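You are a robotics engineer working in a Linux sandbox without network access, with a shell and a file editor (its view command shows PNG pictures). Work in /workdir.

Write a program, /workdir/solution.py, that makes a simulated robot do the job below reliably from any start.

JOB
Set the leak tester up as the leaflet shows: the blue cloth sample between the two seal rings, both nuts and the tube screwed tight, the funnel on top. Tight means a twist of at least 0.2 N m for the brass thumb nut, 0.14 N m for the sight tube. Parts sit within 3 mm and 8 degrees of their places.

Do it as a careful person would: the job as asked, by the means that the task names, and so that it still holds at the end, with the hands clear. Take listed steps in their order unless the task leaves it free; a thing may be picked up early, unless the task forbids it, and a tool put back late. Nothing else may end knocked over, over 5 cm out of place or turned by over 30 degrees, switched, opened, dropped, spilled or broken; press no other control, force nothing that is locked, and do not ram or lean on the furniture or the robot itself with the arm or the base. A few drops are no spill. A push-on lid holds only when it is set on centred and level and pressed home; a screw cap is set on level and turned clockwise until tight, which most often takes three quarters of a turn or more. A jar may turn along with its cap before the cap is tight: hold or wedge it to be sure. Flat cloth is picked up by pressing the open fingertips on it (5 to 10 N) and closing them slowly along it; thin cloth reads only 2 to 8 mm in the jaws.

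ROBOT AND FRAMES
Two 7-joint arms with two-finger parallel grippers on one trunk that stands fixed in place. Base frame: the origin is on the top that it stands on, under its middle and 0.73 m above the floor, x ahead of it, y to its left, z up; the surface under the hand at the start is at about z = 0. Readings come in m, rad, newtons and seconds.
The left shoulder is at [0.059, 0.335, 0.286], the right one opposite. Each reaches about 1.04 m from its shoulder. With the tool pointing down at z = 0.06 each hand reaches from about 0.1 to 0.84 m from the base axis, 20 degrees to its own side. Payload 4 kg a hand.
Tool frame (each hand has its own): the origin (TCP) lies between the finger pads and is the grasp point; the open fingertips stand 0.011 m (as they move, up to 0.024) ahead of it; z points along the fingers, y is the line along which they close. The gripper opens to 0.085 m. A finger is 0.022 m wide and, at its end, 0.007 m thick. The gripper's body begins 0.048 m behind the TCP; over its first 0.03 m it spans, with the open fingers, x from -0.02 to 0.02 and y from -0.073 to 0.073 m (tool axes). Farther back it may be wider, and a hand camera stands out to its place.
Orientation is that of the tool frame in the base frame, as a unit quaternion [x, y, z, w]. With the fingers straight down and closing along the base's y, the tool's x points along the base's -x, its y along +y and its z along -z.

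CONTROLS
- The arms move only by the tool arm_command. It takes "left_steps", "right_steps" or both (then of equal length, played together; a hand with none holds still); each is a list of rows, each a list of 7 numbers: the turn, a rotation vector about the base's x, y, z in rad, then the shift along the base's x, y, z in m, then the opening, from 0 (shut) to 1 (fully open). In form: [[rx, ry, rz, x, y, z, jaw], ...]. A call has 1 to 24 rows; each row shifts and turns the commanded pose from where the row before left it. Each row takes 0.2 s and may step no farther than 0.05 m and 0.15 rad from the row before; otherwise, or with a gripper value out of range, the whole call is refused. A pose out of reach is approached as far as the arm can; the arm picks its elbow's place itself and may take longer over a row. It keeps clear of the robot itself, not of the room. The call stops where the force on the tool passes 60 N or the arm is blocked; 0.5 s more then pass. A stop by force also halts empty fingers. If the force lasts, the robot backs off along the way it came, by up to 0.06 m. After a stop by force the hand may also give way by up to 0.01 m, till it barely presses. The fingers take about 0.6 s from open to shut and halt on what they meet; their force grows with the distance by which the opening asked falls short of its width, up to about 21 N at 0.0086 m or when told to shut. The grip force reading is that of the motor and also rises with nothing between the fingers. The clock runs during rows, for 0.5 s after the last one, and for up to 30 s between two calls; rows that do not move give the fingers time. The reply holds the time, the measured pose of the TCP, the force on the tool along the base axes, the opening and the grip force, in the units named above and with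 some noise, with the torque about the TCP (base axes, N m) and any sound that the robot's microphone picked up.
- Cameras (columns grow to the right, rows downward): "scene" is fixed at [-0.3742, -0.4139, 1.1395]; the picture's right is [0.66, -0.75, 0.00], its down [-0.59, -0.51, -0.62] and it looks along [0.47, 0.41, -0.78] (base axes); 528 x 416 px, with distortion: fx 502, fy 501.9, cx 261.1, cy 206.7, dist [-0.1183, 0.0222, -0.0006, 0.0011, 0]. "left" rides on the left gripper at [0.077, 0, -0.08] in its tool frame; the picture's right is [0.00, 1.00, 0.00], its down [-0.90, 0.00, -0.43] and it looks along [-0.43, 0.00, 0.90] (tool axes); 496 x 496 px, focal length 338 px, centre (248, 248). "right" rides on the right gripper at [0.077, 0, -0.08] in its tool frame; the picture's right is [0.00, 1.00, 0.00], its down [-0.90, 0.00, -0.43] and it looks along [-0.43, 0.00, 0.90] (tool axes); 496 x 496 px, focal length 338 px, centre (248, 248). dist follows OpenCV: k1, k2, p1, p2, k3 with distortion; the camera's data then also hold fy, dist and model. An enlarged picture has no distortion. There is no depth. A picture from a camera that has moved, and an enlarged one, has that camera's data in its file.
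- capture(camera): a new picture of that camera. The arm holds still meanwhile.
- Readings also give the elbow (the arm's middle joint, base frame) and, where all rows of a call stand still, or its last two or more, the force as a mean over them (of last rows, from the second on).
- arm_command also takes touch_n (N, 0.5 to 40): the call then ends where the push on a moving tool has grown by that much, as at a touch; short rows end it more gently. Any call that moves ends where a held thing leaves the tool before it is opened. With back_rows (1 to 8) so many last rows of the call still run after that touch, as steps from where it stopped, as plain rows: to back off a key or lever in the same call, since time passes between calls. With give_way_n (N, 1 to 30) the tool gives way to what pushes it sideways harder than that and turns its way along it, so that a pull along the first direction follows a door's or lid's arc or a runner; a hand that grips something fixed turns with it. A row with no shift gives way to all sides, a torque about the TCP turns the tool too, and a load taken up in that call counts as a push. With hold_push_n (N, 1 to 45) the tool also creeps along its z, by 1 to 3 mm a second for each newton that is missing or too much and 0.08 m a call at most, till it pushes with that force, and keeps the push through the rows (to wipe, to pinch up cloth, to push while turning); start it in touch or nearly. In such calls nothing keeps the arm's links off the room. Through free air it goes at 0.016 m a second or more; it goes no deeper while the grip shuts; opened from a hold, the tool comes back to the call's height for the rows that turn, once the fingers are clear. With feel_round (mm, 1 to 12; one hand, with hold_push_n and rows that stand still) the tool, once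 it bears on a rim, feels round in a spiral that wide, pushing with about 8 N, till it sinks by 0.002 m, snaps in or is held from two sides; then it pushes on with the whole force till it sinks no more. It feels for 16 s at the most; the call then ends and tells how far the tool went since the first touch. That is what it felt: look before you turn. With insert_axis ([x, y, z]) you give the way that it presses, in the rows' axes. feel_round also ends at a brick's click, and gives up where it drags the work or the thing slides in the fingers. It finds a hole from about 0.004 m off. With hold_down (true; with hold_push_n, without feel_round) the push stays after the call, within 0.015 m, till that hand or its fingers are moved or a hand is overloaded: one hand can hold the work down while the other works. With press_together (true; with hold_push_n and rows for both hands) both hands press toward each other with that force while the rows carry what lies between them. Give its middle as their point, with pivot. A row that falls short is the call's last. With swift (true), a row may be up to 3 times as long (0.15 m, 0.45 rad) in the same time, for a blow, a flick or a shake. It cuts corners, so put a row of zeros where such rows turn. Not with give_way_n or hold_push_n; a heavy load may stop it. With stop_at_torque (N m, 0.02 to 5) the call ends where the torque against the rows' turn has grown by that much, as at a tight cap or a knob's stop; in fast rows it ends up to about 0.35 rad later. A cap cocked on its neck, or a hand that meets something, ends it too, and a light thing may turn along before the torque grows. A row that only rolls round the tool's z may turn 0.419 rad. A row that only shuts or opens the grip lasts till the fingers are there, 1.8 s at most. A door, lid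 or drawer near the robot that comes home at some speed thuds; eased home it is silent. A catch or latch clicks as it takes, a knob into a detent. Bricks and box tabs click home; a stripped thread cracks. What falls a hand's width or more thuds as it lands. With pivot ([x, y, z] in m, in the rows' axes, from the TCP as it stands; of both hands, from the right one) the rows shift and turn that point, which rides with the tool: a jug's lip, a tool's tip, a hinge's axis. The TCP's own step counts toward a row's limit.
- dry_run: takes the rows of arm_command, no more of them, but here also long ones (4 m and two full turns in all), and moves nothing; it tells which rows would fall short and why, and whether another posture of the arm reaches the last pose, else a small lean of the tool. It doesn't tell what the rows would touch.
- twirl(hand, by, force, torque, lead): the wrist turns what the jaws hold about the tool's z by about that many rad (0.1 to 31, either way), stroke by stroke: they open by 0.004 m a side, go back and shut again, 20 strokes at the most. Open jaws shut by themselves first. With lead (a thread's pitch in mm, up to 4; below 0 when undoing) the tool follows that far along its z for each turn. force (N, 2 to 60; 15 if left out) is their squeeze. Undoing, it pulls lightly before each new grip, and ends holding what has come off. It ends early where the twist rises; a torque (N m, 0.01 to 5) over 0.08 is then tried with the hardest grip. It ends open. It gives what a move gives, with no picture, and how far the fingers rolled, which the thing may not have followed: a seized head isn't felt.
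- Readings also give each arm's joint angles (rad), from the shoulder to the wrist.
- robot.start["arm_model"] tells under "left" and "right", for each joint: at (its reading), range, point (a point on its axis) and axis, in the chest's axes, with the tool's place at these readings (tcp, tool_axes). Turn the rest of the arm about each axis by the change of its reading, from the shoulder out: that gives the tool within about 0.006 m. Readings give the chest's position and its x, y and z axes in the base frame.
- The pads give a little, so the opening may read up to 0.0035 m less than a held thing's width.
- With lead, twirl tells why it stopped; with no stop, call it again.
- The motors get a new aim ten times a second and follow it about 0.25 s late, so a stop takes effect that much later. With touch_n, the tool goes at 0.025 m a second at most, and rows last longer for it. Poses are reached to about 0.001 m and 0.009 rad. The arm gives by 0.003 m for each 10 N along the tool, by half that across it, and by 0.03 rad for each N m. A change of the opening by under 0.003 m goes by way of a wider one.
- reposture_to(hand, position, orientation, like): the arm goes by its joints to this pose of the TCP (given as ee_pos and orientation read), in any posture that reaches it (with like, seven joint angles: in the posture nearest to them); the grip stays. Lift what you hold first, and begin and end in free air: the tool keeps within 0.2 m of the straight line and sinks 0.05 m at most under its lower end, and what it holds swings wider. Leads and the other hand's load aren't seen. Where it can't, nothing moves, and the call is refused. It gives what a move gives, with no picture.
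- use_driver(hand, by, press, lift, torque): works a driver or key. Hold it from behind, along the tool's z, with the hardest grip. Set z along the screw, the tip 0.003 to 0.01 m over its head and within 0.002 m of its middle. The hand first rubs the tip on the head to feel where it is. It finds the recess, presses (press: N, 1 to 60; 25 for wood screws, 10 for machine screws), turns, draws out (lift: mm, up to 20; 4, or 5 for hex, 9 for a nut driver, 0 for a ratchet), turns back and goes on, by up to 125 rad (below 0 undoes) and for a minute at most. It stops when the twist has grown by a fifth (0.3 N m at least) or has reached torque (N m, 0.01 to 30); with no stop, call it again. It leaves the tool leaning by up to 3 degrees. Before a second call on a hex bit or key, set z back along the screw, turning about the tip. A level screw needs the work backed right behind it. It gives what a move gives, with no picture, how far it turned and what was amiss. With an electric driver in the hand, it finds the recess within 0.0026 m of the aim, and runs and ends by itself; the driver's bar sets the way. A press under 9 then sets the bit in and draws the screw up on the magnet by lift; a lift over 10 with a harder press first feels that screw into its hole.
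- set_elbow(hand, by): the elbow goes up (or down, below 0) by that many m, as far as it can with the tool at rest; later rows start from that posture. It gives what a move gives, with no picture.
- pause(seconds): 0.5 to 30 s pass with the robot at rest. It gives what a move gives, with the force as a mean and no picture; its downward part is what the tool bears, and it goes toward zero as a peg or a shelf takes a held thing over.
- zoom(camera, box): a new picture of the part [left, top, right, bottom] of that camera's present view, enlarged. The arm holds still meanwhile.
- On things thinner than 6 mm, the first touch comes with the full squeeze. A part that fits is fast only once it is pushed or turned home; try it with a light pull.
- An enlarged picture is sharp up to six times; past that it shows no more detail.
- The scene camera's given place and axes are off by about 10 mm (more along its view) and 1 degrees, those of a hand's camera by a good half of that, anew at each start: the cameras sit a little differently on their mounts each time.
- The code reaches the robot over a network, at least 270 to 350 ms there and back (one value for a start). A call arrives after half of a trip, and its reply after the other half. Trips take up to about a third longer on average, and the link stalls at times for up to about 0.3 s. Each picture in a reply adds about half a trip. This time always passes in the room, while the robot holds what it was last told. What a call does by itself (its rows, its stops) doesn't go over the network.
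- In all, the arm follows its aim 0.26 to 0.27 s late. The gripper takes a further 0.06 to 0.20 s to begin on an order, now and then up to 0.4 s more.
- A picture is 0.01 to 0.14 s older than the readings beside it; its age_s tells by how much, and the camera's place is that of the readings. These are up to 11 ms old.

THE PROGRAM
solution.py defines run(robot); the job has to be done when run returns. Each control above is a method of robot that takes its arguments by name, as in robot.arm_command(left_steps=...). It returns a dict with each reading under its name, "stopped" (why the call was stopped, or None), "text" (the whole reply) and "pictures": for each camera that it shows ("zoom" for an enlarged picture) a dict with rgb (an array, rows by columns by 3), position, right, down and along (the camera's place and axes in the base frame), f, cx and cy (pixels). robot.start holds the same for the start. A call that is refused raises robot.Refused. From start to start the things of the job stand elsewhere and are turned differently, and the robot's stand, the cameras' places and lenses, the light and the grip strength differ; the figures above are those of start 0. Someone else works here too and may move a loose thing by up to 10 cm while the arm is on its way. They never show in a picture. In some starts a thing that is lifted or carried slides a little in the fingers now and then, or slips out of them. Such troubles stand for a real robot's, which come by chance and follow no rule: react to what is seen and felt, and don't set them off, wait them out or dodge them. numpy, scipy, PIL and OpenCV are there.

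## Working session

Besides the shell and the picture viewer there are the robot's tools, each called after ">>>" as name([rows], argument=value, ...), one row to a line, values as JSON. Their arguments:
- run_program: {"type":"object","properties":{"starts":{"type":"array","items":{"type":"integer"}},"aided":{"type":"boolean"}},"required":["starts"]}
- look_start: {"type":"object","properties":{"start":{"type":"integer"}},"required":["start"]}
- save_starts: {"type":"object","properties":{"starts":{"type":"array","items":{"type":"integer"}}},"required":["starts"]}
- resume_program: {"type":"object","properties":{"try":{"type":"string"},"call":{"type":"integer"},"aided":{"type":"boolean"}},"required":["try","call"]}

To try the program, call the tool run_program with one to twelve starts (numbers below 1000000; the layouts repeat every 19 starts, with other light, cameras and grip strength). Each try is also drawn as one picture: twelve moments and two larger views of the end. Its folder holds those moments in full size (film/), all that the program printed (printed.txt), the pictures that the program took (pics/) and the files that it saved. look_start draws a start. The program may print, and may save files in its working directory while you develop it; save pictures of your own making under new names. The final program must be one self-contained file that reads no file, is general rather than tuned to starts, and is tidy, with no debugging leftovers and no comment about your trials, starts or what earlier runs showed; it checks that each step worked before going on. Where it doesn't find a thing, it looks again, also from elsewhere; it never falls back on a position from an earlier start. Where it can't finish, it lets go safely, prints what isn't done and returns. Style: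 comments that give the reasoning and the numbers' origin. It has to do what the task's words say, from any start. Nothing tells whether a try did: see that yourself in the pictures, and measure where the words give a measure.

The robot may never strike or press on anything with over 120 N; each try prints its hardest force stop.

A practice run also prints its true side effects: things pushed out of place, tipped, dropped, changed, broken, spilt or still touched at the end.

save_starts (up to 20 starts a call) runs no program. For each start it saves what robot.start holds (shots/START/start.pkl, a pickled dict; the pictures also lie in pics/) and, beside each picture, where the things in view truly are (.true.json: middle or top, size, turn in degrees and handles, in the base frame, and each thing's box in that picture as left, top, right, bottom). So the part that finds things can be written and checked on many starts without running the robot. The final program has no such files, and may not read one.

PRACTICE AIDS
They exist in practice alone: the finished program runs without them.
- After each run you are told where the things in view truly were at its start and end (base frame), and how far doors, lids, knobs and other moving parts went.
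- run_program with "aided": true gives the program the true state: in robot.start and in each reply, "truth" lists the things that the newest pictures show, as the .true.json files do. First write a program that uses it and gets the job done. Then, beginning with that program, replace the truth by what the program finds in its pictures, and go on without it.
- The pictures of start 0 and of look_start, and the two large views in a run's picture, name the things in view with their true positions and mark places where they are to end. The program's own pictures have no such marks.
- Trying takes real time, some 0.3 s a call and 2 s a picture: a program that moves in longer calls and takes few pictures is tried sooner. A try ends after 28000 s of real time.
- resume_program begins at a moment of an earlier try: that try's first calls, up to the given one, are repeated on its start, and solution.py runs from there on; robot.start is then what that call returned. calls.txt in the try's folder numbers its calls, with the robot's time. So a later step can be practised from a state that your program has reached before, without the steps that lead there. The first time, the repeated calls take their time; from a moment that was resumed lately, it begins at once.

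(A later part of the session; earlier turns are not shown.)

```bash
cd /workdir; cat src/b_parts.py; cat src/d_find.py
```

```text
# ---------------------------------------------------------------- the things

# All sizes (mm) are measured in enlarged pictures. A part's origin is the middle of its underside.
STUD = 60   # from the base's middle to each stud
HOLES = [(s * STUD, 0, 0, 9, 3.85, 3.85) for s in (-1, 1)]
SHAPES = {
    'base': Shape(boxes=[(-95, 95, -55, 55, 4.8, 14.4)],
                  rounds=[(0, 0, 15, 20.4, 24.9, 24.9)]
                  + [(s * STUD, 0, *r) for s in (-1, 1) for r in ((15, 96, 3, 3), (96, 98, 3, 1.9))],
                  bores=[(0, 0, 15, 20.4, 21.9, 21.9)]),
    'drip cup': Shape(rounds=[(0, 0, 0, 26, 19.9, 20.5)], bores=[(0, 0, 3, 26, 17, 17.5)]),
    'spacer post': Shape(rounds=[(0, 0, 0, 39.8, 8.95, 8.95)], bores=[(0, 0, 0, 39.8, 3.85, 3.85)]),
    'pinned plate': Shape(boxes=[(-75, 75, -28, 28, 0, 8.8)], bores=HOLES + [(0, 0, 0, 9, 16.1, 16.1)],
                          rounds=[(a * 17.7, b * 17.7, 9, 21, 2, 2) for a in (-1, 1) for b in (-1, 1)]),
    'seal ring': Shape(rounds=[(0, 0, 0.6, 4.5, 22, 22)], bores=[(0, 0, 0.6, 4.5, 15, 15)]),
    'sample hoop': Shape(rounds=[(0, 0, 0.6, 4.6, 22, 22)], bores=[(0, 0, 4.6 - 0.01, 4.6, 19.15, 19.15)]),
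    'socket plate': Shape(boxes=[(-75, 75, -28, 28, 0.3, 8.7)], rounds=[(0, 0, 9, 20.5, 19.9, 19.9)],
                          bores=HOLES + [(0, 0, 9, 20.5, 15.6, 15.6), (0, 0, 0, 9, 12.4, 12.4)]),
    'thumb nut': Shape(rounds=[(0, 0, 4.2, 13.9, 13.3, 13.3), (0, 0, 0, 4.2, 8, 8)], bores=[(0, 0, 0, 14, 3.4, 3.4)]),
    'sight tube': Shape(rounds=[(0, 0, 0, 20, 15, 15), (0, 0, 20, 140, 15, 15)], clear_from=20,
                        bores=[(0, 0, 0, 20, 12, 12), (0, 0, 20, 140, 12, 12)]),
    'funnel': Shape(rounds=[(0, 0, 0.3, 16, 10.8, 10.8), (0, 0, 16, 34.5, 16.6, 28), (0, 0, 34.5, 44, 28, 28)],
                    bores=[(0, 0, 34.5, 44, 25.5, 25.5), (0, 0, 18.5, 34.5, 7.8, 25.5)]),
    # With the tube's peg, the funnel's holder and three pedestals.
    'parts board': Shape(boxes=[(-105, 105, -72.4, 72.4, 0, 8)], bores=[(45, 37.5, 12, 28, 12, 12)],
                         rounds=[(-45, 37.5, 8, 22.5, 10.6, 10.6), (45, 37.5, 8, 28, 15.7, 15.7)]
                         + [(x, -36.5, 8, 16, 19, 19) for x in (-70, 0, 70)]),
    # In the plane of the sheet: the card, and the printed panel "from above" with funnel and nuts.
    'leaflet': Shape(boxes=[(-210, 210, 6, 307, -2, 0), (61, 179, 17.5, 86, 0, 0)], patch=(108, 132, 39, 63, -2, 0),
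                     rounds=[(x, 51, 0, 0.01, r, r) for x, r in ((82.5, 8.5), (120, 17.5), (157.5, 8.5))]),
    # The robot's own fixed parts, taken generously.
    'column': Shape(rounds=[(0, 0, 0, 360, 50, 50)]),
}


class Look(typing.NamedTuple):
    tint: tuple         # see View.tints
    match: float        # how well its outline matches a picture of it as a rule; less for steel and glass
    tilts: tuple = (0,)     # in degrees: the ways in which it can rest

    @property
    def halfway(self):
        """The tilt between upright and upside down: on its side or end, or for a ring leaning."""
        return math.radians(self.tilts[1] if self.tilts[1:] else 50)


LOOKS = {
    'leaflet': Look((-0.8, 0.67, -0.6), 0.75),
    'base': Look((-0.7, 0, 0), 0.75),
    'parts board': Look((-0.5, 0.25, -0.3), 0.65),
    'pinned plate': Look((0.3, 0.03, -0.08), 0.72, (0, 90, 180)),
    'socket plate': Look((-0.4, 0, 0), 0.72, (0, 90, 180)),
    'funnel': Look((-0.75, 0.7, -0.9), 0.65, (0, 63, 180)),
    'sample hoop': Look((-0.7, -0.1, 0.7), 0.8),
    'seal ring': Look((-1.15, 0.07, -0.07), 0.86),
    'thumb nut': Look((-0.3, 0.23, -0.9), 0.7, (0, 90, 180)),
    'sight tube': Look((-0.3, -0.08, 0), 0.6, (0, 90)),
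    'drip cup': Look((-0.1, 0, -0.05), 0.78, (0, 90, 180)),
    'spacer post': Look((0, -0.07, 0), 0.6, (0, 90)),
}
SAME_BOTH_WAYS = 'base', 'pinned plate', 'socket plate'
EITHER_SIDE_UP = 'seal ring', 'sample hoop', 'spacer post'
TINT_RANGE = 0.5, 0.25, 0.4     # what light and camera can change
# The heights of the level tops on which another thing can lie.
TOPS = {'parts board': (8, 12, 16), 'base': (15,), 'pinned plate': (9,), 'socket plate': (9,)}
# Per part (mm): its width between the pads, the heights between which it is that wide, and the height of the
# fingertips. They stay above its underside, so that the part and not the fingers meets its seat.
GRIPS = {
    'drip cup': (40.8, 0, 26, 12), 'spacer post': (18, 0, 40, 22), 'pinned plate': (56, 0, 9, 1.5),
    'socket plate': (56, 0, 9, 1.5), 'seal ring': (44, 0, 5, 0.5), 'sample hoop': (44, 0, 5, 0.5),
    'thumb nut': (26.6, 4, 14, 4.5), 'sight tube': (30, 0, 140, 105), 'funnel': (56, 34, 44, 33),
}
SHEET = turn(X * math.radians(60))      # the leaflet leans back by 30 degrees
LEAFLET_DEPTH = 0.195                   # from its front edge to its prop's foot; the wall is behind that


def fingertip(gap):
    """How far the fingertips stand ahead of the TCP at an opening (felt on the table)."""
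    return float(np.interp(gap, (0, 0.025, 0.0424, 0.059, 0.072, 0.0853), (24, 23.8, 22.3, 19.1, 15.7, 11))) * MM


FINGER_BOXES = 6


@functools.lru_cache(maxsize=None)
def hand_shape(gap_mm):
    """The hand in its tool frame, as one hand's camera shows the other."""
    w, tip = gap_mm / 2, fingertip(gap_mm * MM) / MM
    fingers = [(-half, half, *sorted((s * w, s * (w + thick))), tip - top, tip - end) for s in (-1, 1)
               for half, thick, top, end in ((11, 7.5, 10, 0), (11, 14, 40, 10), (18, 34, 72, 40))]
    return Shape(boxes=[
        *fingers,
        (-20, 20, -73, 73, -102, -48),      # knuckles
        *((-x, x, -y, y, -340, -100) for x, y in ((38, 20), (31, 31), (20, 38))),     # the round wrist
        (38, 96, -15, 15, -126, -82),       # camera on its stalk
        (-58, -26, -18, 18, -120, -84),     # the block opposite
        (28, 74, -50, 50, -166, -138)])     # the wrist's sensor bar


HAND_BODY = Shape(boxes=hand_shape(0).boxes[FINGER_BOXES:] / MM)


@functools.lru_cache(maxsize=None)
def fingers_shape(gap_mm):
    """What of the hand its own camera sees, 1 mm larger all round."""
    return Shape(boxes=hand_shape(gap_mm).boxes[:FINGER_BOXES + 1] / MM + np.tile((-1, 1), 3))


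# ---------------------------------------------------------------- finding things

MAY_OVERLAP = 0.12      # the share by which things that touch seem to overlap when measured 1 or 2 mm off


class Thing:
    def __init__(self, name, pose):
        self.name, self.shape, self.pose = name, SHAPES[name], pose
        self.fitted = False     # whether it is on the tester by now

    @property
    def middle(self):
        return self.pose(self.shape.middle)

    def overlap(self, others):
        """The largest share by which it and one of the others fill the same space."""
        return max(a.shape.holds(a.pose.local(b.pose(b.shape.filling))).mean()
                   for other in others for a, b in ((self, other), (other, self)))


class Bench:
    """What is known to stand on the table."""

    def __init__(self, columns):
        self.things = [Thing('column', level(*p[:2])) for p in columns]
        self.ground = None
        self.felt = []      # the walls that a hand has touched

    def all(self, name):
        return [t for t in self.things if t.name == name]

    def one(self, name):
        return next(iter(self.all(name)), None)

    def others(self, *without):
        return [t for t in self.things if t not in without]

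    def bodies(self, *without):
        return [(t.shape, t.pose) for t in self.others(*without)]

    def tester(self):
        return [t for t in self.things if t.fitted or t.name == 'base']

    def on_tester(self, thing):
        base = self.one('base')
        return (abs(base.pose.local(thing.middle)[:2]) < base.shape.high[:2]).all()

    def walls(self):
        """Each as a point and the direction into it. One stands behind the leaflet."""
        fronts = [Pose(leaflet.pose.p, leaflet.pose.R @ SHEET.T) for leaflet in self.all('leaflet')]
        return [(front(Y * (LEAFLET_DEPTH - 0.01)), front.R[:, 1]) for front in fronts] + self.felt

    def stake_out(self):
        """Where the things stand at first, and between them, there is surely table and no wall."""
        points = np.vstack([pose(shape.skin) for shape, pose in self.bodies()])
        self.ground = cv2.convexHull(points[:, :2].astype(np.float32))

    def inside(self, point):
        """How far the point lies within that ground; below 0 outside. Before there is one, the leaflet's
        wall is all there is to go by."""
        if self.ground is None:
            return 0.0 if self.one('leaflet') else -math.inf
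        return cv2.pointPolygonTest(self.ground, point[:2], True)

    def floors(self, thing, anywhere=False):
        """The heights at which a thing can rest where it is, or anywhere."""
        if thing.fitted:
            return [thing.pose.p[2]]
        heights = {0.0}
        for other in self.things if thing.name in GRIPS else ():
            beyond = abs(other.pose.local(thing.middle)[:2]) - other.shape.high[:2]
            if other is not thing and (anywhere or beyond.max() < 0.01):
                heights |= {round(other.pose.p[2] + z * MM, 3) for z in TOPS.get(other.name, ())}
        return sorted(heights)


class Chart:
    """The edges in some pictures, laid on level planes and averaged: on each plane only what lies at its
    height coincides. What the bodies hide is left out."""
    CELL = 3 * MM
    CORNER = np.array([-0.12, -0.6, 0.0])
    CELLS = 320, 480    # along x and y: all that the hands can reach
    BORDER = 80         # cells; more than half the largest thing

    def __init__(self, views, bodies):
        self.views, self.masks = views, [view.uncovered(bodies) for view in views]
        self.layers = {}

    def layer(self, index):
        """How well each cell at that height matches an edge (percent), for eight directions of the edge."""
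        fine = self.CELL / 2
        total = np.zeros((2 * self.CELLS[1], 2 * self.CELLS[0], 3), np.float32)
        for view, mask in zip(self.views, self.masks):
            corners = view.ground(view.size * np.array([(0, 0), (0, 1), (1, 0), (1, 1)]), index * self.CELL)
            corners = np.clip((corners - self.CORNER)[:, :2] / fine, 0, total.shape[1::-1]).astype(int)
            (i, j), (w, h) = corners.min(0), np.ptp(corners, axis=0)
            if min(w, h) < 2:
                continue
            camera, (cx, cy) = view.camera(), view.centre
            plane = np.c_[X * fine, Y * fine, self.CORNER + np.array([i - 0.5, j - 0.5, 2 * index]) * fine - camera.p]
            warp = np.array([[view.f, 0, cx], [0, view.f, cy], [0, 0, 1]]) @ camera.R.T @ plane
            image, seen = (cv2.warpPerspective(source, warp, (w, h), flags=cv2.INTER_LINEAR | cv2.WARP_INVERSE_MAP,
                                               borderMode=cv2.BORDER_REPLICATE) for source in (view.image, mask))
            a, b = cv2.split(edge_field(image, view.grain))
            total[j:j + h, i:i + w] += cv2.merge([a * seen, b * seen, seen])
        a, b, count = cv2.split(total)
        a, b = (100 * part / (count + 0.3) for part in (a, b))
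        matches = (-a * math.cos(k * math.pi / 4) - b * math.sin(k * math.pi / 4) for k in range(8))
        cells = (cv2.dilate(match, np.ones((2, 2)))[1::2, 1::2] for match in matches)   # each takes the best of four
        return [np.pad(match.astype(np.int16), self.BORDER) for match in cells]

    def peaks(self, name, rest, count):
        """The likeliest poses of a thing that rests so, each with its match."""
        shape, (w, h) = SHAPES[name], self.CELLS
        P, T = shape.edges(rest.local(Z * 0.4), max(min(shape.size / 20, 8 * MM), 2.5 * MM))
        P, T = rest(P), T @ rest.R.T
        P, T = (a[(abs(T[:, 2]) < 0.9) & (P[:, 2] < (0.08 if name == 'leaflet' else 0.16))] for a in (P, T))
        yaws = np.arange(0, 2 * math.pi, 0.014 / min(shape.size, 0.35))
        if abs(rest.axis[2]) > 0.99:
            yaws = yaws[yaws < math.pi * (1 if name in SAME_BOTH_WAYS else 2)] if len(shape.boxes) else [0.0]
        best, best_yaw = np.zeros((2, h, w), np.int16)
        for n, yaw in enumerate(yaws):
            score = np.zeros_like(best)
            cells = np.round(P @ turn(Z * yaw).T / self.CELL + (self.BORDER, self.BORDER, 0)).astype(int)
            directions = np.round((np.arctan2(T[:, 1], T[:, 0]) + yaw) * 8 / math.pi).astype(int) % 8
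            for (i, j, k), direction in zip(cells.tolist(), directions.tolist()):
                if k not in self.layers:
                    self.layers[k] = self.layer(k)
                score += self.layers[k][direction][j:j + h, i:i + w]
            best_yaw[score > best] = n
            best = np.maximum(best, score)
        found = []
        for _ in range(count):
            _, score, _, (i, j) = cv2.minMaxLoc(best)
            place = level(*self.CORNER + np.array([i, j, 0]) * self.CELL, yaws[best_yaw[j, i]])
            found.append((score / max(len(P), 20) / 100, Thing(name, place * rest)))
            cv2.circle(best, (i, j), int(min(shape.size / 3, 0.05) / self.CELL), 0, -1)
        return found


def resting(name, tilt, floor=0.0):
    """The thing tipped by that angle, with its middle over the origin and its lowest point on the floor."""
    if name == 'leaflet':
        return Pose(R=SHEET)
    shape, R = SHAPES[name], turn(Y * tilt)
    sunk = (shape.skin @ R[2]).min() if tilt else 0.0
    return Pose(Z * (floor - sunk) - R @ shape.middle * (1, 1, 0), R)


def standing(pose, z):
    """The same pose, set upright at that height."""
    return Pose((*pose.p[:2], z), swing(pose.axis, Z) @ pose.R)


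def is_round(thing):
    """Whether it looks the same when turned on the table."""
    return not len(thing.shape.boxes) and abs(thing.pose.axis[2]) > 0.9


def at_rest(bench, thing, pose):
    """The nearest pose in which the thing rests on something level."""
    tilt = min(np.radians(LOOKS[thing.name].tilts), key=lambda tilt: abs(math.cos(tilt) - pose.axis[2]))
    R = swing(pose.axis, heading(bearing(pose.axis)) * math.sin(tilt) + Z * math.cos(tilt)) @ pose.R
    x, y, _ = pose(thing.shape.middle) - R @ thing.shape.middle
    poses = [Pose((x, y, resting(thing.name, tilt, floor).p[2]), R) for floor in bench.floors(thing)]
    return min(poses, key=lambda p: abs(p.p[2] - pose.p[2]) + 0.4 * Thing(thing.name, p).overlap(bench.others(thing)))


def locate(bench, thing, views, span):
    """Measures a thing that is within span of its known pose. Returns the pose and how well it matches."""
    body, others = [(thing.shape, Pose())], bench.bodies(thing)

    def fitted(start, free, *rounds):
        for reaches in rounds:
            start, _ = refine(views, body, start, free, others, reaches)
        if not len(thing.shape.boxes):      # nothing shows how a round thing is spun
            start = Pose(start.p, swing(thing.pose.axis, start.axis) @ thing.pose.R)
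        return start, search(views, body, [start], 0, 1, others)[0]

    turns = [0.0] if is_round(thing) else np.arange(-3, 4) * span / 3 / thing.shape.size
    about = Pose(thing.middle)
    guesses = [about * level(0, 0, 0, a) * about.inverse() * thing.pose for a in turns]
    _, pose = search(views, body, guesses, span, span / 12, others)
    if thing.name not in GRIPS:
        return fitted(pose, SLIDE_AND_TURN, (5, 3, 2, 1.5))
    free = fitted(pose, freedoms([X * 0.01, Y * 0.01, Z * 0.004], [X * 0.1, Y * 0.1, Z * 0.1]), COARSE, FINE)
    flat = fitted(at_rest(bench, thing, free[0]), SLIDE_AND_TURN, COARSE, FINE)
    # It may lean on something, but must show that clearly.
    return max(flat, (free[0], free[1] - 0.05), key=lambda way: way[1])


def showing(bench, thing, views):
    """The four pictures that show most of a thing, each with the points of it that it shows."""
    P, others = thing.pose(thing.shape.filling), bench.bodies(thing)
    shown = [(view, P[view.shows(P, others)]) for view in views]
    return sorted(((view, Q) for view, Q in shown if len(Q) > len(P) / 2),
                  key=lambda entry: entry[0].pixel(thing.middle) / len(entry[1]))[:4]


def coloured(thing, shown):
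    """Whether the pictures that show the thing have its colour there."""
    tints = [np.median(sample(view.tints, view.project(P)[None])[0], 0) for view, P in shown]
    return sum((abs(tint - LOOKS[thing.name].tint) < TINT_RANGE).all() for tint in tints) >= max(len(shown) / 2, 1)


def likeness(bench, thing, views):
    """How well the pictures bear out a thing near its pose (1: as usual). Sets the pose to the one measured."""
    shown, match = showing(bench, thing, views), 0.0
    if thing.name not in GRIPS:     # large things are plain in one picture, and are sought before the cameras agree
        fits = [(*locate(bench, thing, [view], 0.02), view, thing.pose.local(P)) for view, P in shown]
        for pose, score, view, P in fits:
            if score > match and coloured(thing, [(view, pose(P))]):
                thing.pose, match = pose, score
    elif coloured(thing, shown):
        thing.pose, match = locate(bench, thing, [view for view, _ in shown], 6 * MM)
        match *= 1 if len(shown) > 1 else 0.85
    return match / LOOKS[thing.name].match


def ranked(found):
    return sorted(found, key=lambda entry: -entry[0])


def choose(bench, found, least, count):
    """The best of the (match, thing) that are in the way neither of each other nor of what is known."""
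    chosen = []
    for match, thing in ranked(found):
        if len(chosen) < count and match > least and thing.overlap(bench.things + chosen) < MAY_OVERLAP:
            chosen.append(thing)
    return chosen


def find(bench, chart, name, count):
    """Adds to the bench up to so many more things of that name, as far as the chart's pictures show them."""
    found, floors = [], bench.floors(Thing(name, Pose()), anywhere=True)
    for tilt, floor in itertools.product(np.radians(LOOKS[name].tilts[:2]), floors):
        for match, thing in chart.peaks(name, resting(name, tilt, floor), 5):
            if match > 0.35 and floor in bench.floors(thing) and thing.overlap(bench.things) < MAY_OVERLAP:
                found.append((likeness(bench, thing, chart.views) * (0.9 if tilt else 1), thing))
                thing.dev = found[-1][0], match  # DEV
        if len(choose(bench, found, 0.9, count)) == count:      # beyond doubt: the rarer ways to rest needn't be tried
            break
    bench.dev = found  # DEV
    bench.things += choose(bench, found, 0.73, count)       # a look-alike shares only a part of the outline


def suspects(bench, chart, name, seat):
    """Where a part that has fallen may be: on its seat, on top of others or leaning on them. The likeliest first."""
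    seated = Thing(name, seat)
    found = [(likeness(bench, seated, chart.views), seated)]
    for tilt in (0.0, LOOKS[name].halfway):
        rests = [resting(name, tilt, floor) for floor in np.arange(0, 0.1, 0.011)]      # up to the tester's top
        peaks = [peak for rest in rests for peak in chart.peaks(name, rest, 5)]
        fitting = (thing for match, thing in ranked(peaks) if match > 0.3 and thing.overlap(bench.things) < 0.3
                   and coloured(thing, showing(bench, thing, chart.views)))
        found += [(likeness(bench, thing, chart.views), thing) for thing in apart(fitting, 6)]
    return apart((thing for match, thing in ranked(found) if match > 0.25), 5)


def apart(things, count):
    """The first few of them that are in different places."""
    chosen = []
    for thing in things:
        if all(length((thing.middle - other.middle)[:2]) > 0.015 for other in chosen):
            chosen.append(thing)
        if len(chosen) == count:
            break
    return chosen


def attitudes(thing):
    """Orientations so close together that a fit can begin at the nearest: for a plate those near its present one."""
    if 'plate' in thing.name:
        return [thing.pose.R @ turn((roll * 0.25, pitch * 0.15, 0)) for roll in range(-2, 3) for pitch in range(-2, 3)]
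    step = min(0.35, 0.03 / thing.shape.size)
    return [turn(Z * yaw) @ turn(Y * tilt) for tilt in np.linspace(0, math.pi, 1 + round(math.pi / step))
            for yaw in np.arange(0, 2 * math.pi, step / max(math.sin(tilt), 0.01))]


def identify(bench, suspect, views, enlarged):
    """Tries every way in which a thing may lie near a suspect's place; returns (likeness, thing)."""
    name, shape, middle = suspect.name, suspect.shape, suspect.middle
    body = [(shape, Pose())]
    others = [(s, pose) for s, pose in bench.bodies() if length(pose(s.middle) - middle) < s.size / 2 + 0.15]
    guesses = [Pose(middle + Z * rise - R @ shape.middle, R) for R in attitudes(suspect) for rise in (-0.008, 0, 0.008)]
    poses = [pose for _, pose in ranked(search(views, body, [guess], 0.012, 1.5 * MM, others) for guess in guesses)[:6]]
    over = Pose(Z * sum(GRIPS[name][1:3]) * MM, turn(X * math.pi))
    poses += [pose * over for pose in poses]
    found = []
    for pose in poses:
        thing = Thing(name, pose)
        if name not in EITHER_SIDE_UP or pose.axis[2] >= 0:
            thing.pose, match = locate(bench, thing, enlarged, 4 * MM)
            # Upside down a plate shows the same edges less some: what counts is how many are explained.
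            edges = sum(len(outline(view, body, thing.pose, others)[0]) for view in enlarged)
            if thing.overlap(bench.things) < 0.2 and coloured(thing, showing(bench, thing, views)):
                found.append(((match - 0.2) * edges, match / LOOKS[name].match, thing))
    bench.dev = ranked(found)  # DEV
    return ranked(found)[0][1:] if found else (0.0, suspect)


def calibrate(bench, views):
    """Finds how one hand's camera sits on its mount from its pictures of the base; returns how well they fit.

    First the base is sought in each picture alone, since the errors are larger than its edges are apart.
    """
    base = bench.one('base')
    body, others, centre = [(base.shape, Pose())], bench.bodies(base), base.pose(Z * 0.015)
    guesses = [base.pose * level(0, 0, 0, a) for a in (-0.03, 0, 0.03)]
    slopes, errors = [np.eye(8)], [np.zeros(8)]
    for view in views:
        match, seen = search([view], body, guesses, 0.02, 1.5 * MM, others)
        if match > 0.3:     # unknown: the base's x and y, and the mount; each picture tells to about 2 mm
            pixels = np.array([view.project(centre + x[:2] @ SLIDE[:, :3], view.camera(x[2:] * MOUNT_ERROR))
                               for x in np.eye(9, 8)]) * view.pixel(centre) / (2 * MM)
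            slopes.append((pixels[:8] - pixels[8]).T)
            errors.append(view.project(seen(Z * 0.015)) * view.pixel(centre) / (2 * MM) - pixels[8])
    x = np.linalg.lstsq(np.vstack(slopes), np.concatenate(errors), rcond=None)[0]
    views[0].mount += x[2:] * MOUNT_ERROR
    pose = base.pose.moved(x[:2] @ SLIDE[:, :3])
    for reaches in ((5, 3.5, 2.5, 2), FINE, FINE[1:]):
        pose, fit = refine(views, body, pose, SLIDE_AND_TURN, others, reaches, calibrate=True)
    base.pose = pose
    return fit
```

```bash
cd /workdir; cat src/f_plan.py; cat src/c_vision.py
```

```text
# ---------------------------------------------------------------- planning

WIDE = 16 * MM          # the jaws open this much wider than the part to take it ...
NARROW = 8 * MM         # ... and this much on the tester, or where there is no room for more
RISE = 0.055            # the hand comes down from this height, and leaves so
PAD = 11 * MM           # half a finger's width
NO_WAY = math.inf, None
LEANS = np.arange(-31, 32) * 0.1    # of the fingers against the part's axis: all the way round
# Where else a long part can be gripped, from the usual place.
OFF_CENTRE = {'sight tube': (Z * -0.045, Z * -0.085), 'pinned plate': (X * 0.035, X * -0.035),
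              'socket plate': (X * 0.035, X * -0.035)}


class Plan(typing.NamedTuple):
    arm: Arm
    pose: Pose          # the part's, among those in which it looks the same
    grip: Pose          # the tool in the part's frame
    play: float
    rest: Pose = None   # how it is to be left on a free spot, unless it is seated at once


def width(name):
    return GRIPS[name][0] * MM


def tilt_of(tool):
    return math.acos(np.clip(-tool.axis[2], -1, 1))


def way_out(tool):
    """Upward, as far as that keeps a part midway between the fingers."""
    return unit(Z - tool.R[:, 1] * tool.R[2, 1])


def grip_on(name, lean=0.0, rests=(), play=WIDE):
    """The tool's pose in the part's frame: it closes along the part's y and leans about that line.

    It is drawn back till the fingertips clear the floor when the part rests in each of those poses.
    None if that leaves under 3 mm of the part's axis between the pads.
    """
    size, low, high, tips = np.array(GRIPS[name]) * MM
    R, end = tool_axes(0.0, lean), fingertip(size)
    grip = Pose(Z * (tips + PAD) + R[:, 2] * (PAD - end), R)
    if not rests:
        return grip
    corners = [(x, side * y / 2, fingertip(gap)) for x in (-PAD, PAD) for side in (-1, 1)
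               for gap, y in ((size, size), (size + play, size + play + 14 * MM))]
    for pose in rests:
        out, floor = way_out(pose * grip), min((SHAPES[name].skin @ pose.R[2]).min(), 0) + pose.p[2]
        grip = grip.moved(out @ pose.R / out[2] * max(0, floor + 0.4 * MM - (pose * grip)(corners)[:, 2].min()))
    x, _, z = grip.local(np.outer(np.arange(low, high, MM), Z)).T
    return grip if ((abs(x) < PAD - MM) & (z < end) & (z > end - 0.035)).sum() >= 3 else None


def fouls_hand(name, grip):
    """Whether a part gripped like that would meet the hand behind the fingers."""
    return HAND_BODY.distance(grip.local(SHAPES[name].skin)) < 4 * MM


def too_low(tool):
    """Whether the hand leans so far that its body or camera would come near the table."""
    return tool(HAND_BODY.corners)[:, 2].min() < 0.012


def spins(name, pose):
    """The poses in which the part looks the same; for a round one, beginning with its y level."""
    if 'plate' in name:
        return [pose, pose * level(0, 0, 0, math.pi)]
    return [pose * level(0, 0, 0, bearing(pose.R[2]) + i * math.pi / 12) for i in range(24)]


def cheapest(options, further=lambda way: 0):
    """The best of the options (cost, way) once further(way), which is slow to work out, is added."""
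    best = NO_WAY
    for cost, way in sorted(options, key=lambda option: option[0]):
        if cost >= best[0]:
            break
        best = min(best, (cost + further(way), way), key=lambda option: option[0])
    return best


class Space:
    """The free space of the bench, with some things left out."""

    def __init__(self, bench, *without):
        self.points = np.vstack([pose(shape.skin) for shape, pose in bench.bodies(*without)])
        self.walls = bench.walls()

    def clearance(self, tool, gap, load=None, from_above=False):
        """Between the hand, with a load (shape, pose in the tool's frame), and the things or the wall.

        To a hand that comes from above, only what reaches higher than its fingertips matters.
        """
        hand = hand_shape(round(gap / MM))
        corners = tool(hand.corners)
        clear = min(((point - corners) @ into).min() for point, into in self.walls) if self.walls else 1.0
        points = self.points[self.points[:, 2] > corners[:, 2].min() - 0.3 * MM] if from_above else self.points
        for shape, pose in [(hand, tool)] + ([(load[0].crate, tool * load[1])] if load else []):
            local = pose.local(points)
            near = ((local > shape.low - 0.03) & (local < shape.high + 0.03)).all(1)
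            clear = min(clear, shape.distance(local[near]))
        return clear

    def tightness(self, tool, gap):
        """What speaks against bringing the open hand down to this pose. The hand's shape is taken
        generously and it comes down by touch, so a graze is dear but not ruled out."""
        clear = min(self.clearance(tool.moved(way_out(tool) * h), gap, from_above=True) for h in (0, RISE / 2, RISE))
        return math.inf if clear < -1.5 * MM else 3 * max(0, 1 - clear / (12 * MM)) ** 2 + 8 * (clear < 1.5 * MM)


def effort(arm, tool):
    """What speaks against this pose for the arm."""
    return max(arm.strain(tool), arm.strain(tool.moved(Z * RISE))) + arm.misgivings(tool) + tilt_of(tool) ** 2


class Planner:
    """Chooses how to bring a part to its seat.

    Parts go onto the tester with the fingers straight down. A part that no arm can both take and seat
    like that (it lies on its side, or too near one shoulder or too far from the other) is first stood
    on a free spot of the table. One that is upside down or hemmed in is laid on its side there before
    that (a plate: stood on its end), or if need be as it lies.
    """

    def __init__(self, bench, arms, thing, seat):
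        self.bench, self.arms, self.thing, self.name = bench, arms, thing, thing.name
        self.space = Space(bench, thing)
        grip = grip_on(self.name)
        self.seatings = {arm: cheapest([(effort(arm, pose * grip), pose) for pose in spins(self.name, seat)],
                                       lambda pose: self.space.tightness(pose * grip, width(self.name) + NARROW))
                         for arm in arms}
        self.takers = {arm: cost for arm, (cost, pose) in self.seatings.items() if pose}
        self.upright, self.over = resting(self.name, 0), resting(self.name, math.pi)
        self.halfway = [resting(self.name, LOOKS[self.name].halfway) * level(0, 0, 0, a) for a in (0, math.pi)]

    def takings(self, at, leans, rest=None, play=WIDE, shifts=(0,)):
        """The ways (cost, plan) to grip the part at that pose, as far as the table and the arms' joints go.

        The fingers tilt by 1.2 at most and their closing line by 0.64, else the hand would lie on the table.
        """
        poses = [pose for pose in spins(self.name, at) if abs(pose.R[2, 1]) < 0.6]
        for lean in leans:
            usual = grip_on(self.name, lean)
            tilt = tilt_of(rest * usual) if rest else 0.0
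            for pose in poses if tilt < 1.2 else ():
                middle = tilt_of(pose * usual) < 1.2 and grip_on(self.name, lean, (pose, rest or pose), play)
                for grip in [middle.moved(shift) for shift in shifts if middle]:
                    for arm in () if too_low(pose * grip) or too_low((rest or pose) * grip) else self.arms:
                        cost = effort(arm, pose * grip) + 2 * abs(pose.R[2, 1]) + tilt ** 2 + 0.3 * arm.parked
                        yield cost, Plan(arm, pose, grip, play, rest)

    def tightness(self, plan):
        if fouls_hand(self.name, plan.grip):
            return math.inf
        return self.space.tightness(plan.pose * plan.grip, width(self.name) + plan.play)

    def spots(self):
        """Free places where an arm that can seat the part can take it."""
        grid = np.array([(x, y, 0) for x in np.arange(0.1, 0.6, 0.025) for y in np.arange(-0.3, 0.5, 0.025)])
        rooms = cKDTree(self.space.points[:, :2]).query(grid[:, :2])[0] - self.thing.shape.high[1]
        base, grip, spots = self.bench.one('base').pose.p, grip_on(self.name), []
        takers = self.takers or dict.fromkeys(self.arms, 0.0)
        for p, room in zip(grid, rooms):
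            if room > 0.025 and self.bench.inside(p) > 0.03:
                cost = min(effort(arm, level(*p, bearing(p - arm.shoulder)) * grip) + takers[arm] for arm in takers)
                spots.append((cost + 20 * max(0, 0.06 - room) + length(p - base) + length(p - self.thing.pose.p), p))
        return sorted(spots, key=lambda spot: spot[0])[:40]

    @functools.cache
    def places(self, rest):
        return [(cost, level(*p, i * math.pi / 6) * rest) for cost, p in self.spots for i in range(12)]

    @functools.cache
    def dead_end(self, pose):
        """Whether the part, left like that, could not well be turned on. A ring sinks flat by itself."""
        if pose.axis[2] > 0.9 or not LOOKS[self.name].tilts[1:]:
            return False
        onward = self.halfway if pose.axis[2] < -0.9 else [self.upright]
        ways = (way for rest in onward for way in self.takings(pose, LEANS, rest))
        return not any(cost < 4 and cost + self.tightness(plan) < 4 for cost, plan in ways)

    def spot_for(self, arm, grip, rest):
        """The best free place to leave the part in that pose of rest: (cost, the part's pose)."""
        def tightness(end):
            gap, load = width(self.name) + WIDE, (self.thing.shape, grip.inverse())
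            if self.space.clearance(end * grip, gap, load) < 0.015 or self.dead_end(end):
                return math.inf
            return self.space.tightness(end * grip, gap)

        options = [(cost + effort(arm, end * grip), end) for cost, end in self.places(rest)]
        return cheapest(sorted(options, key=lambda option: option[0])[:100], tightness)

    def relay(self, rests, *choices):
        """The best way to one of these poses of rest on a free spot."""
        def further(plan):
            cost = self.tightness(plan)
            return cost if cost == math.inf else cost + self.spot_for(plan.arm, plan.grip, plan.rest)[0]

        options = [option for rest in rests for option in self.takings(self.thing.pose, LEANS, rest, *choices)]
        reachable = sorted((option for option in options if option[0] < math.inf), key=lambda option: option[0])
        free = (option for option in reachable if self.tightness(option[1]) < math.inf)
        return cheapest(itertools.islice(free, 12), further)

    def drag(self):
        """For a part that can't be gripped: which arm puts its shut fingers on its middle or into its bore,
        in which pose, and the shift that draws it farthest from the other things."""
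        skin, others = self.thing.pose(self.thing.shape.skin), cKDTree(self.space.points)

        def room(shift):
            return sum(np.minimum(others.query(skin + shift * k)[0], 0.03).sum() for k in (0.3, 0.6, 1))

        shift = max((heading(i * math.pi / 8) * 0.04 for i in range(16)), key=room)
        top = Pose((*self.thing.middle[:2], skin[:, 2].max() + fingertip(0)), DOWN)
        tools = [top.moved(0, Z * i * math.pi / 12) for i in range(24)]
        options = [(effort(arm, tool) + effort(arm, tool.moved(shift)), (arm, tool, shift))
                   for arm in self.arms for tool in tools]
        return cheapest(options, lambda way: sum(self.space.tightness(way[1].moved(shift * k), 0) for k in (0, 1)))[1]

    def best(self):
        """(cost, plan). Standing the part up counts 2 more; each handling before that, the 8 that it may cost."""
        options = [(cost + self.seatings[plan.arm][0] + (plan.play < WIDE), plan) for play in (WIDE, NARROW)
                   for cost, plan in self.takings(self.thing.pose, [0.0], None, play)]
        best = cheapest(options, self.tightness)
        up, shifts = self.thing.pose.axis[2], (0, *OFF_CENTRE.get(self.name, ()))
        upright = [self.upright] if up > -0.5 else []
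        for more, rests, *choices in ((2, upright), (4, upright, NARROW, shifts),
                                      (10, self.halfway if up < 0.8 else [], NARROW, shifts),
                                      (18, [self.over] if up < -0.5 else [], NARROW, shifts)):
            if self.takers and best[0] > min(self.takers.values()) + more + 1:
                cost, plan = self.relay(rests, *choices)
                best = cheapest([best, (cost + more, plan)])
        return best


# ---------------------------------------------------------------- fitting shapes to pictures

# A hand camera in its tool's frame, as given.
CAMERA = Pose((0.077, 0, -0.08), turn(Y * -math.asin(0.43)) @ turn(Z * math.pi / 2))


class View:
    """A hand camera's picture, placed by the tool's reading so that what it shows is in the frame the hand
    moves in. mount (the camera's error, shift and turn) is shared with the arm: earlier pictures gain
    from a later calibration."""

    def __init__(self, picture, tool, gap, mount):
        self.rgb, self.mount = picture['rgb'], mount
        self.image = cv2.GaussianBlur(self.rgb.astype(np.float32), (0, 0), 0.8)
        self.given = tool * CAMERA
        self.hand = fingers_shape(round(gap / MM)), tool
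        self.f = picture['f']
        self.centre = np.array([picture['cx'], picture['cy']]) - 0.5
        self.size = np.array(self.rgb.shape[1::-1])

    def camera(self, change=0.0):
        mount = self.mount + change
        return self.given * Pose(mount[:3], turn(mount[3:]))

    def project(self, P, camera=None):
        c = (camera or self.camera()).local(P)
        return c[..., :2] / np.maximum(c[..., 2:], MM) * self.f + self.centre

    def ground(self, pixels, z):
        """Where the pixels' rays meet the height z."""
        camera = self.camera()
        rays = np.insert((pixels - self.centre) / self.f, 2, 1, axis=-1) @ camera.R.T
        return camera.p + rays * (z - camera.p[2]) / np.minimum(rays[..., 2:], -0.01)

    def pixel(self, point):
        """A pixel's width at that point."""
        return length(self.camera().p - point) / self.f

    def shows(self, P, others=()):
        """Which points are in the picture and hidden neither by the hand nor by the other (shape, pose)."""
        pixels, eye = self.project(P), self.camera().p
        seen = ((pixels > 3) & (pixels < self.size - 4)).all(1)
        for shape, pose in (self.hand, *others):
            seen[seen] = ~shape.hides(pose.local(P[seen]), pose.local(eye))
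        return seen

    def uncovered(self, bodies):
        """1 where the picture shows neither the hand nor one of the bodies."""
        mask, camera, (hand, tool) = np.ones(self.size[::-1], np.float32), self.camera(), self.hand
        for P in [*tool(hand.corners).reshape(-1, 8, 3), *(pose(shape.skin) for shape, pose in bodies)]:
            P = P[camera.local(P)[:, 2] > 2 * MM]
            if len(P):
                cv2.fillConvexPoly(mask, cv2.convexHull(self.project(P).clip(-9999, 9999).astype(np.int32)), 0)
        return cv2.erode(mask, np.ones((5, 5)), borderValue=0)

    def grain(self):
        """The usual gradient, which is the camera's noise since most of a picture is smooth."""
        xx, yy, _ = gradient_products(self.image)
        return max(0.3, math.sqrt(np.median(xx + yy)))

    def field(self):
        return edge_field(self.image, self.grain)

    def tints(self):
        """Per pixel, as logarithms: its green against the table's, its red and its blue against its green."""
        red, green, blue = cv2.split(np.log(self.image + 5))
        return np.dstack([green - np.median(green[self.uncovered([]) > 0]), red - green, blue - green])


def gradient_products(image):
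    gx, gy = (cv2.Sobel(image, cv2.CV_32F, *d, scale=0.125) for d in ((1, 0), (0, 1)))
    return [cv2.transform(product, np.ones((1, 3))) for product in (gx * gx, gy * gy, gx * gy)]


def edge_field(image, grain):
    """Edge directions as vectors of the doubled angle: 1 long on a clear edge of any colour, 0 on grain."""
    xx, yy, xy = gradient_products(image)
    energy = xx + yy + (4 * grain) ** 2
    return cv2.merge([(xx - yy) / energy, 2 * xy / energy])


def doubled(normals):
    return np.stack([normals[..., 0] ** 2 - normals[..., 1] ** 2, 2 * normals[..., 0] * normals[..., 1]], -1)


def sample(image, pixels, border=cv2.BORDER_REPLICATE):
    pixels = pixels.astype(np.float32)
    return cv2.remap(image, pixels[..., 0], pixels[..., 1], cv2.INTER_LINEAR, borderMode=border)


def outline(view, bodies, pose, others=(), spacing=6):
    """The visible edge points of bodies [(shape, pose in the frame)] with that frame at pose:
    in the frame, in the picture, and the edges' normals there."""
    eye, placed = view.camera().p, [(shape, pose * at) for shape, at in bodies]
    points, directions = [], []
    for i, (shape, at) in enumerate(placed):
        P, T = shape.edges(at.local(eye), spacing * view.pixel(at(shape.middle)))
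        seen = view.shows(at(P), [*placed[:i], *placed[i + 1:], *others])
        points.append(at(P[seen]))
        directions.append(T[seen] @ at.R.T)
    P, T = np.vstack(points), np.vstack(directions)
    pixels = view.project(P)
    return pose.local(P), pixels, unit(view.project(P + 0.1 * MM * T) - pixels)[:, ::-1] * (-1, 1)


def search(views, bodies, guesses, span, step, others=()):
    """Slides each guess over the table by up to span; returns the best score (0 to 1) and its pose."""
    line = np.arange(-int(span / step), int(span / step) + 1) * step
    shifts = np.array([(x, y, 0) for x in line for y in line])
    best = -1.0, guesses[0]
    for guess in guesses:
        total, count = np.zeros(len(shifts)), 0
        for view in views:
            P, _, normals = outline(view, bodies, guess, others, spacing=4)
            pick = np.linspace(0, len(P) - 1, min(len(P), 200)).astype(int)
            if len(pick):
                found = sample(view.field, view.project(guess(P[pick]) + shifts[:, None]), cv2.BORDER_CONSTANT)
                total += np.einsum('spk,pk->s', found, doubled(normals[pick]))
                count += len(pick)
        score = total.max() / (count + 10)      # a handful of points proves nothing
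        if score > best[0]:
            best = score, guess.moved(shifts[total.argmax()])
    return best


def nearest_edges(view, pixels, normals, reach):
    """For each point: how many pixels along its normal the likeliest edge lies, and whether there is one."""
    steps = np.arange(-math.ceil(reach) - 2, math.ceil(reach) + 3)
    lines = pixels[:, None] + normals[:, None] * steps[:, None]
    colours = sum(sample(view.image, lines + k * normals[:, None, ::-1] * (-1, 1)) for k in (-2, 0, 2)) / 3
    slope = np.linalg.norm(colours[:, 2:] - colours[:, :-2], axis=2) / 2
    before, here, after, steps = slope[:, :-2], slope[:, 1:-1], slope[:, 2:], steps[2:-2]
    peak = (here >= before) & (here > after) & (here > 2 * view.grain)
    at = np.arange(len(pixels)), (peak * np.sqrt(here) * np.exp(-(steps / reach) ** 2)).argmax(1)
    between = 0.5 * (before - after)[at] / np.minimum((before - 2 * here + after)[at], -1e-6)
    return steps[at[1]] + between * peak[at], peak[at]


def freedoms(shifts=(), turns=()):
    """Ways in which a fit may move a pose: directions whose lengths tell how far is plausible."""
    return np.array([np.r_[s, 0, 0, 0] for s in shifts] + [np.r_[0, 0, 0, t] for t in turns])


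SLIDE = freedoms([X * 0.02, Y * 0.02])
SLIDE_AND_TURN = freedoms([X * 0.02, Y * 0.02], [Z * 0.2])
COARSE, FINE = (3, 2, 1.5, 1), (2, 1.2, 0.7, 0.5)   # mm; the parts' own edges lie 2 to 3 mm apart
MOUNT_ERROR = np.array([5 * MM] * 3 + [0.01] * 3)   # as given for the hand cameras


def refine(views, bodies, start, free, others=(), reaches=FINE, calibrate=False):
    """Fits the pose to the nearest edges, looking less far (mm) in each round; with calibrate also
    the camera's mount. Returns the pose and the share of the outline that lies on edges."""
    n = len(free)
    x = np.zeros(n + 6 * calibrate)

    def pose_at(x):
        change = x[:n] @ free
        return start.moved(change[:3], change[3:])

    def pixels_at(x, view, P):
        return view.project(pose_at(x)(P), view.camera(x[n:] * MOUNT_ERROR if calibrate else 0.0))

    outlines = [(view, *outline(view, bodies, start, others)) for view in views]
    outlines = [(view, P, normals, view.pixel(start(P.mean(0))) / MM) for view, P, _, normals in outlines if len(P) > 8]
    if not outlines:
        return start, 0.0
    for reach in reaches:
        slopes, errors, found, widths = [], [], [], []
        for view, P, normals, mm in outlines:
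            pixels = pixels_at(x, view, P)
            offset, there = nearest_edges(view, pixels, normals, max(reach / mm, 1.5))
            slopes.append(np.column_stack([((pixels_at(x + d, view, P) - pixels) * normals).sum(1) * 1e3 * mm
                                           for d in np.eye(len(x)) * 1e-3]))
            errors.append(offset * mm)
            found.append(there)
            widths.append(np.full(len(P), max(reach / 3, mm / 2)))
        J, error, found, width = np.vstack(slopes), *map(np.concatenate, (errors, found, widths))
        step = np.zeros(len(x))
        for _ in range(6):
            # Neighbouring points err together: a picture counts as 30 independent measurements.
            weight = found / (width ** 2 + (error - J @ step) ** 2) * 30 * len(outlines) / len(error)
            step = np.linalg.solve((J.T * weight) @ J + np.eye(len(x)), (J.T * weight) @ error - x)
        x += step
    if calibrate:
        views[0].mount += x[n:] * MOUNT_ERROR
    return pose_at(x), float(np.mean(found & (abs(error - J @ step) < 2 * width)))
```

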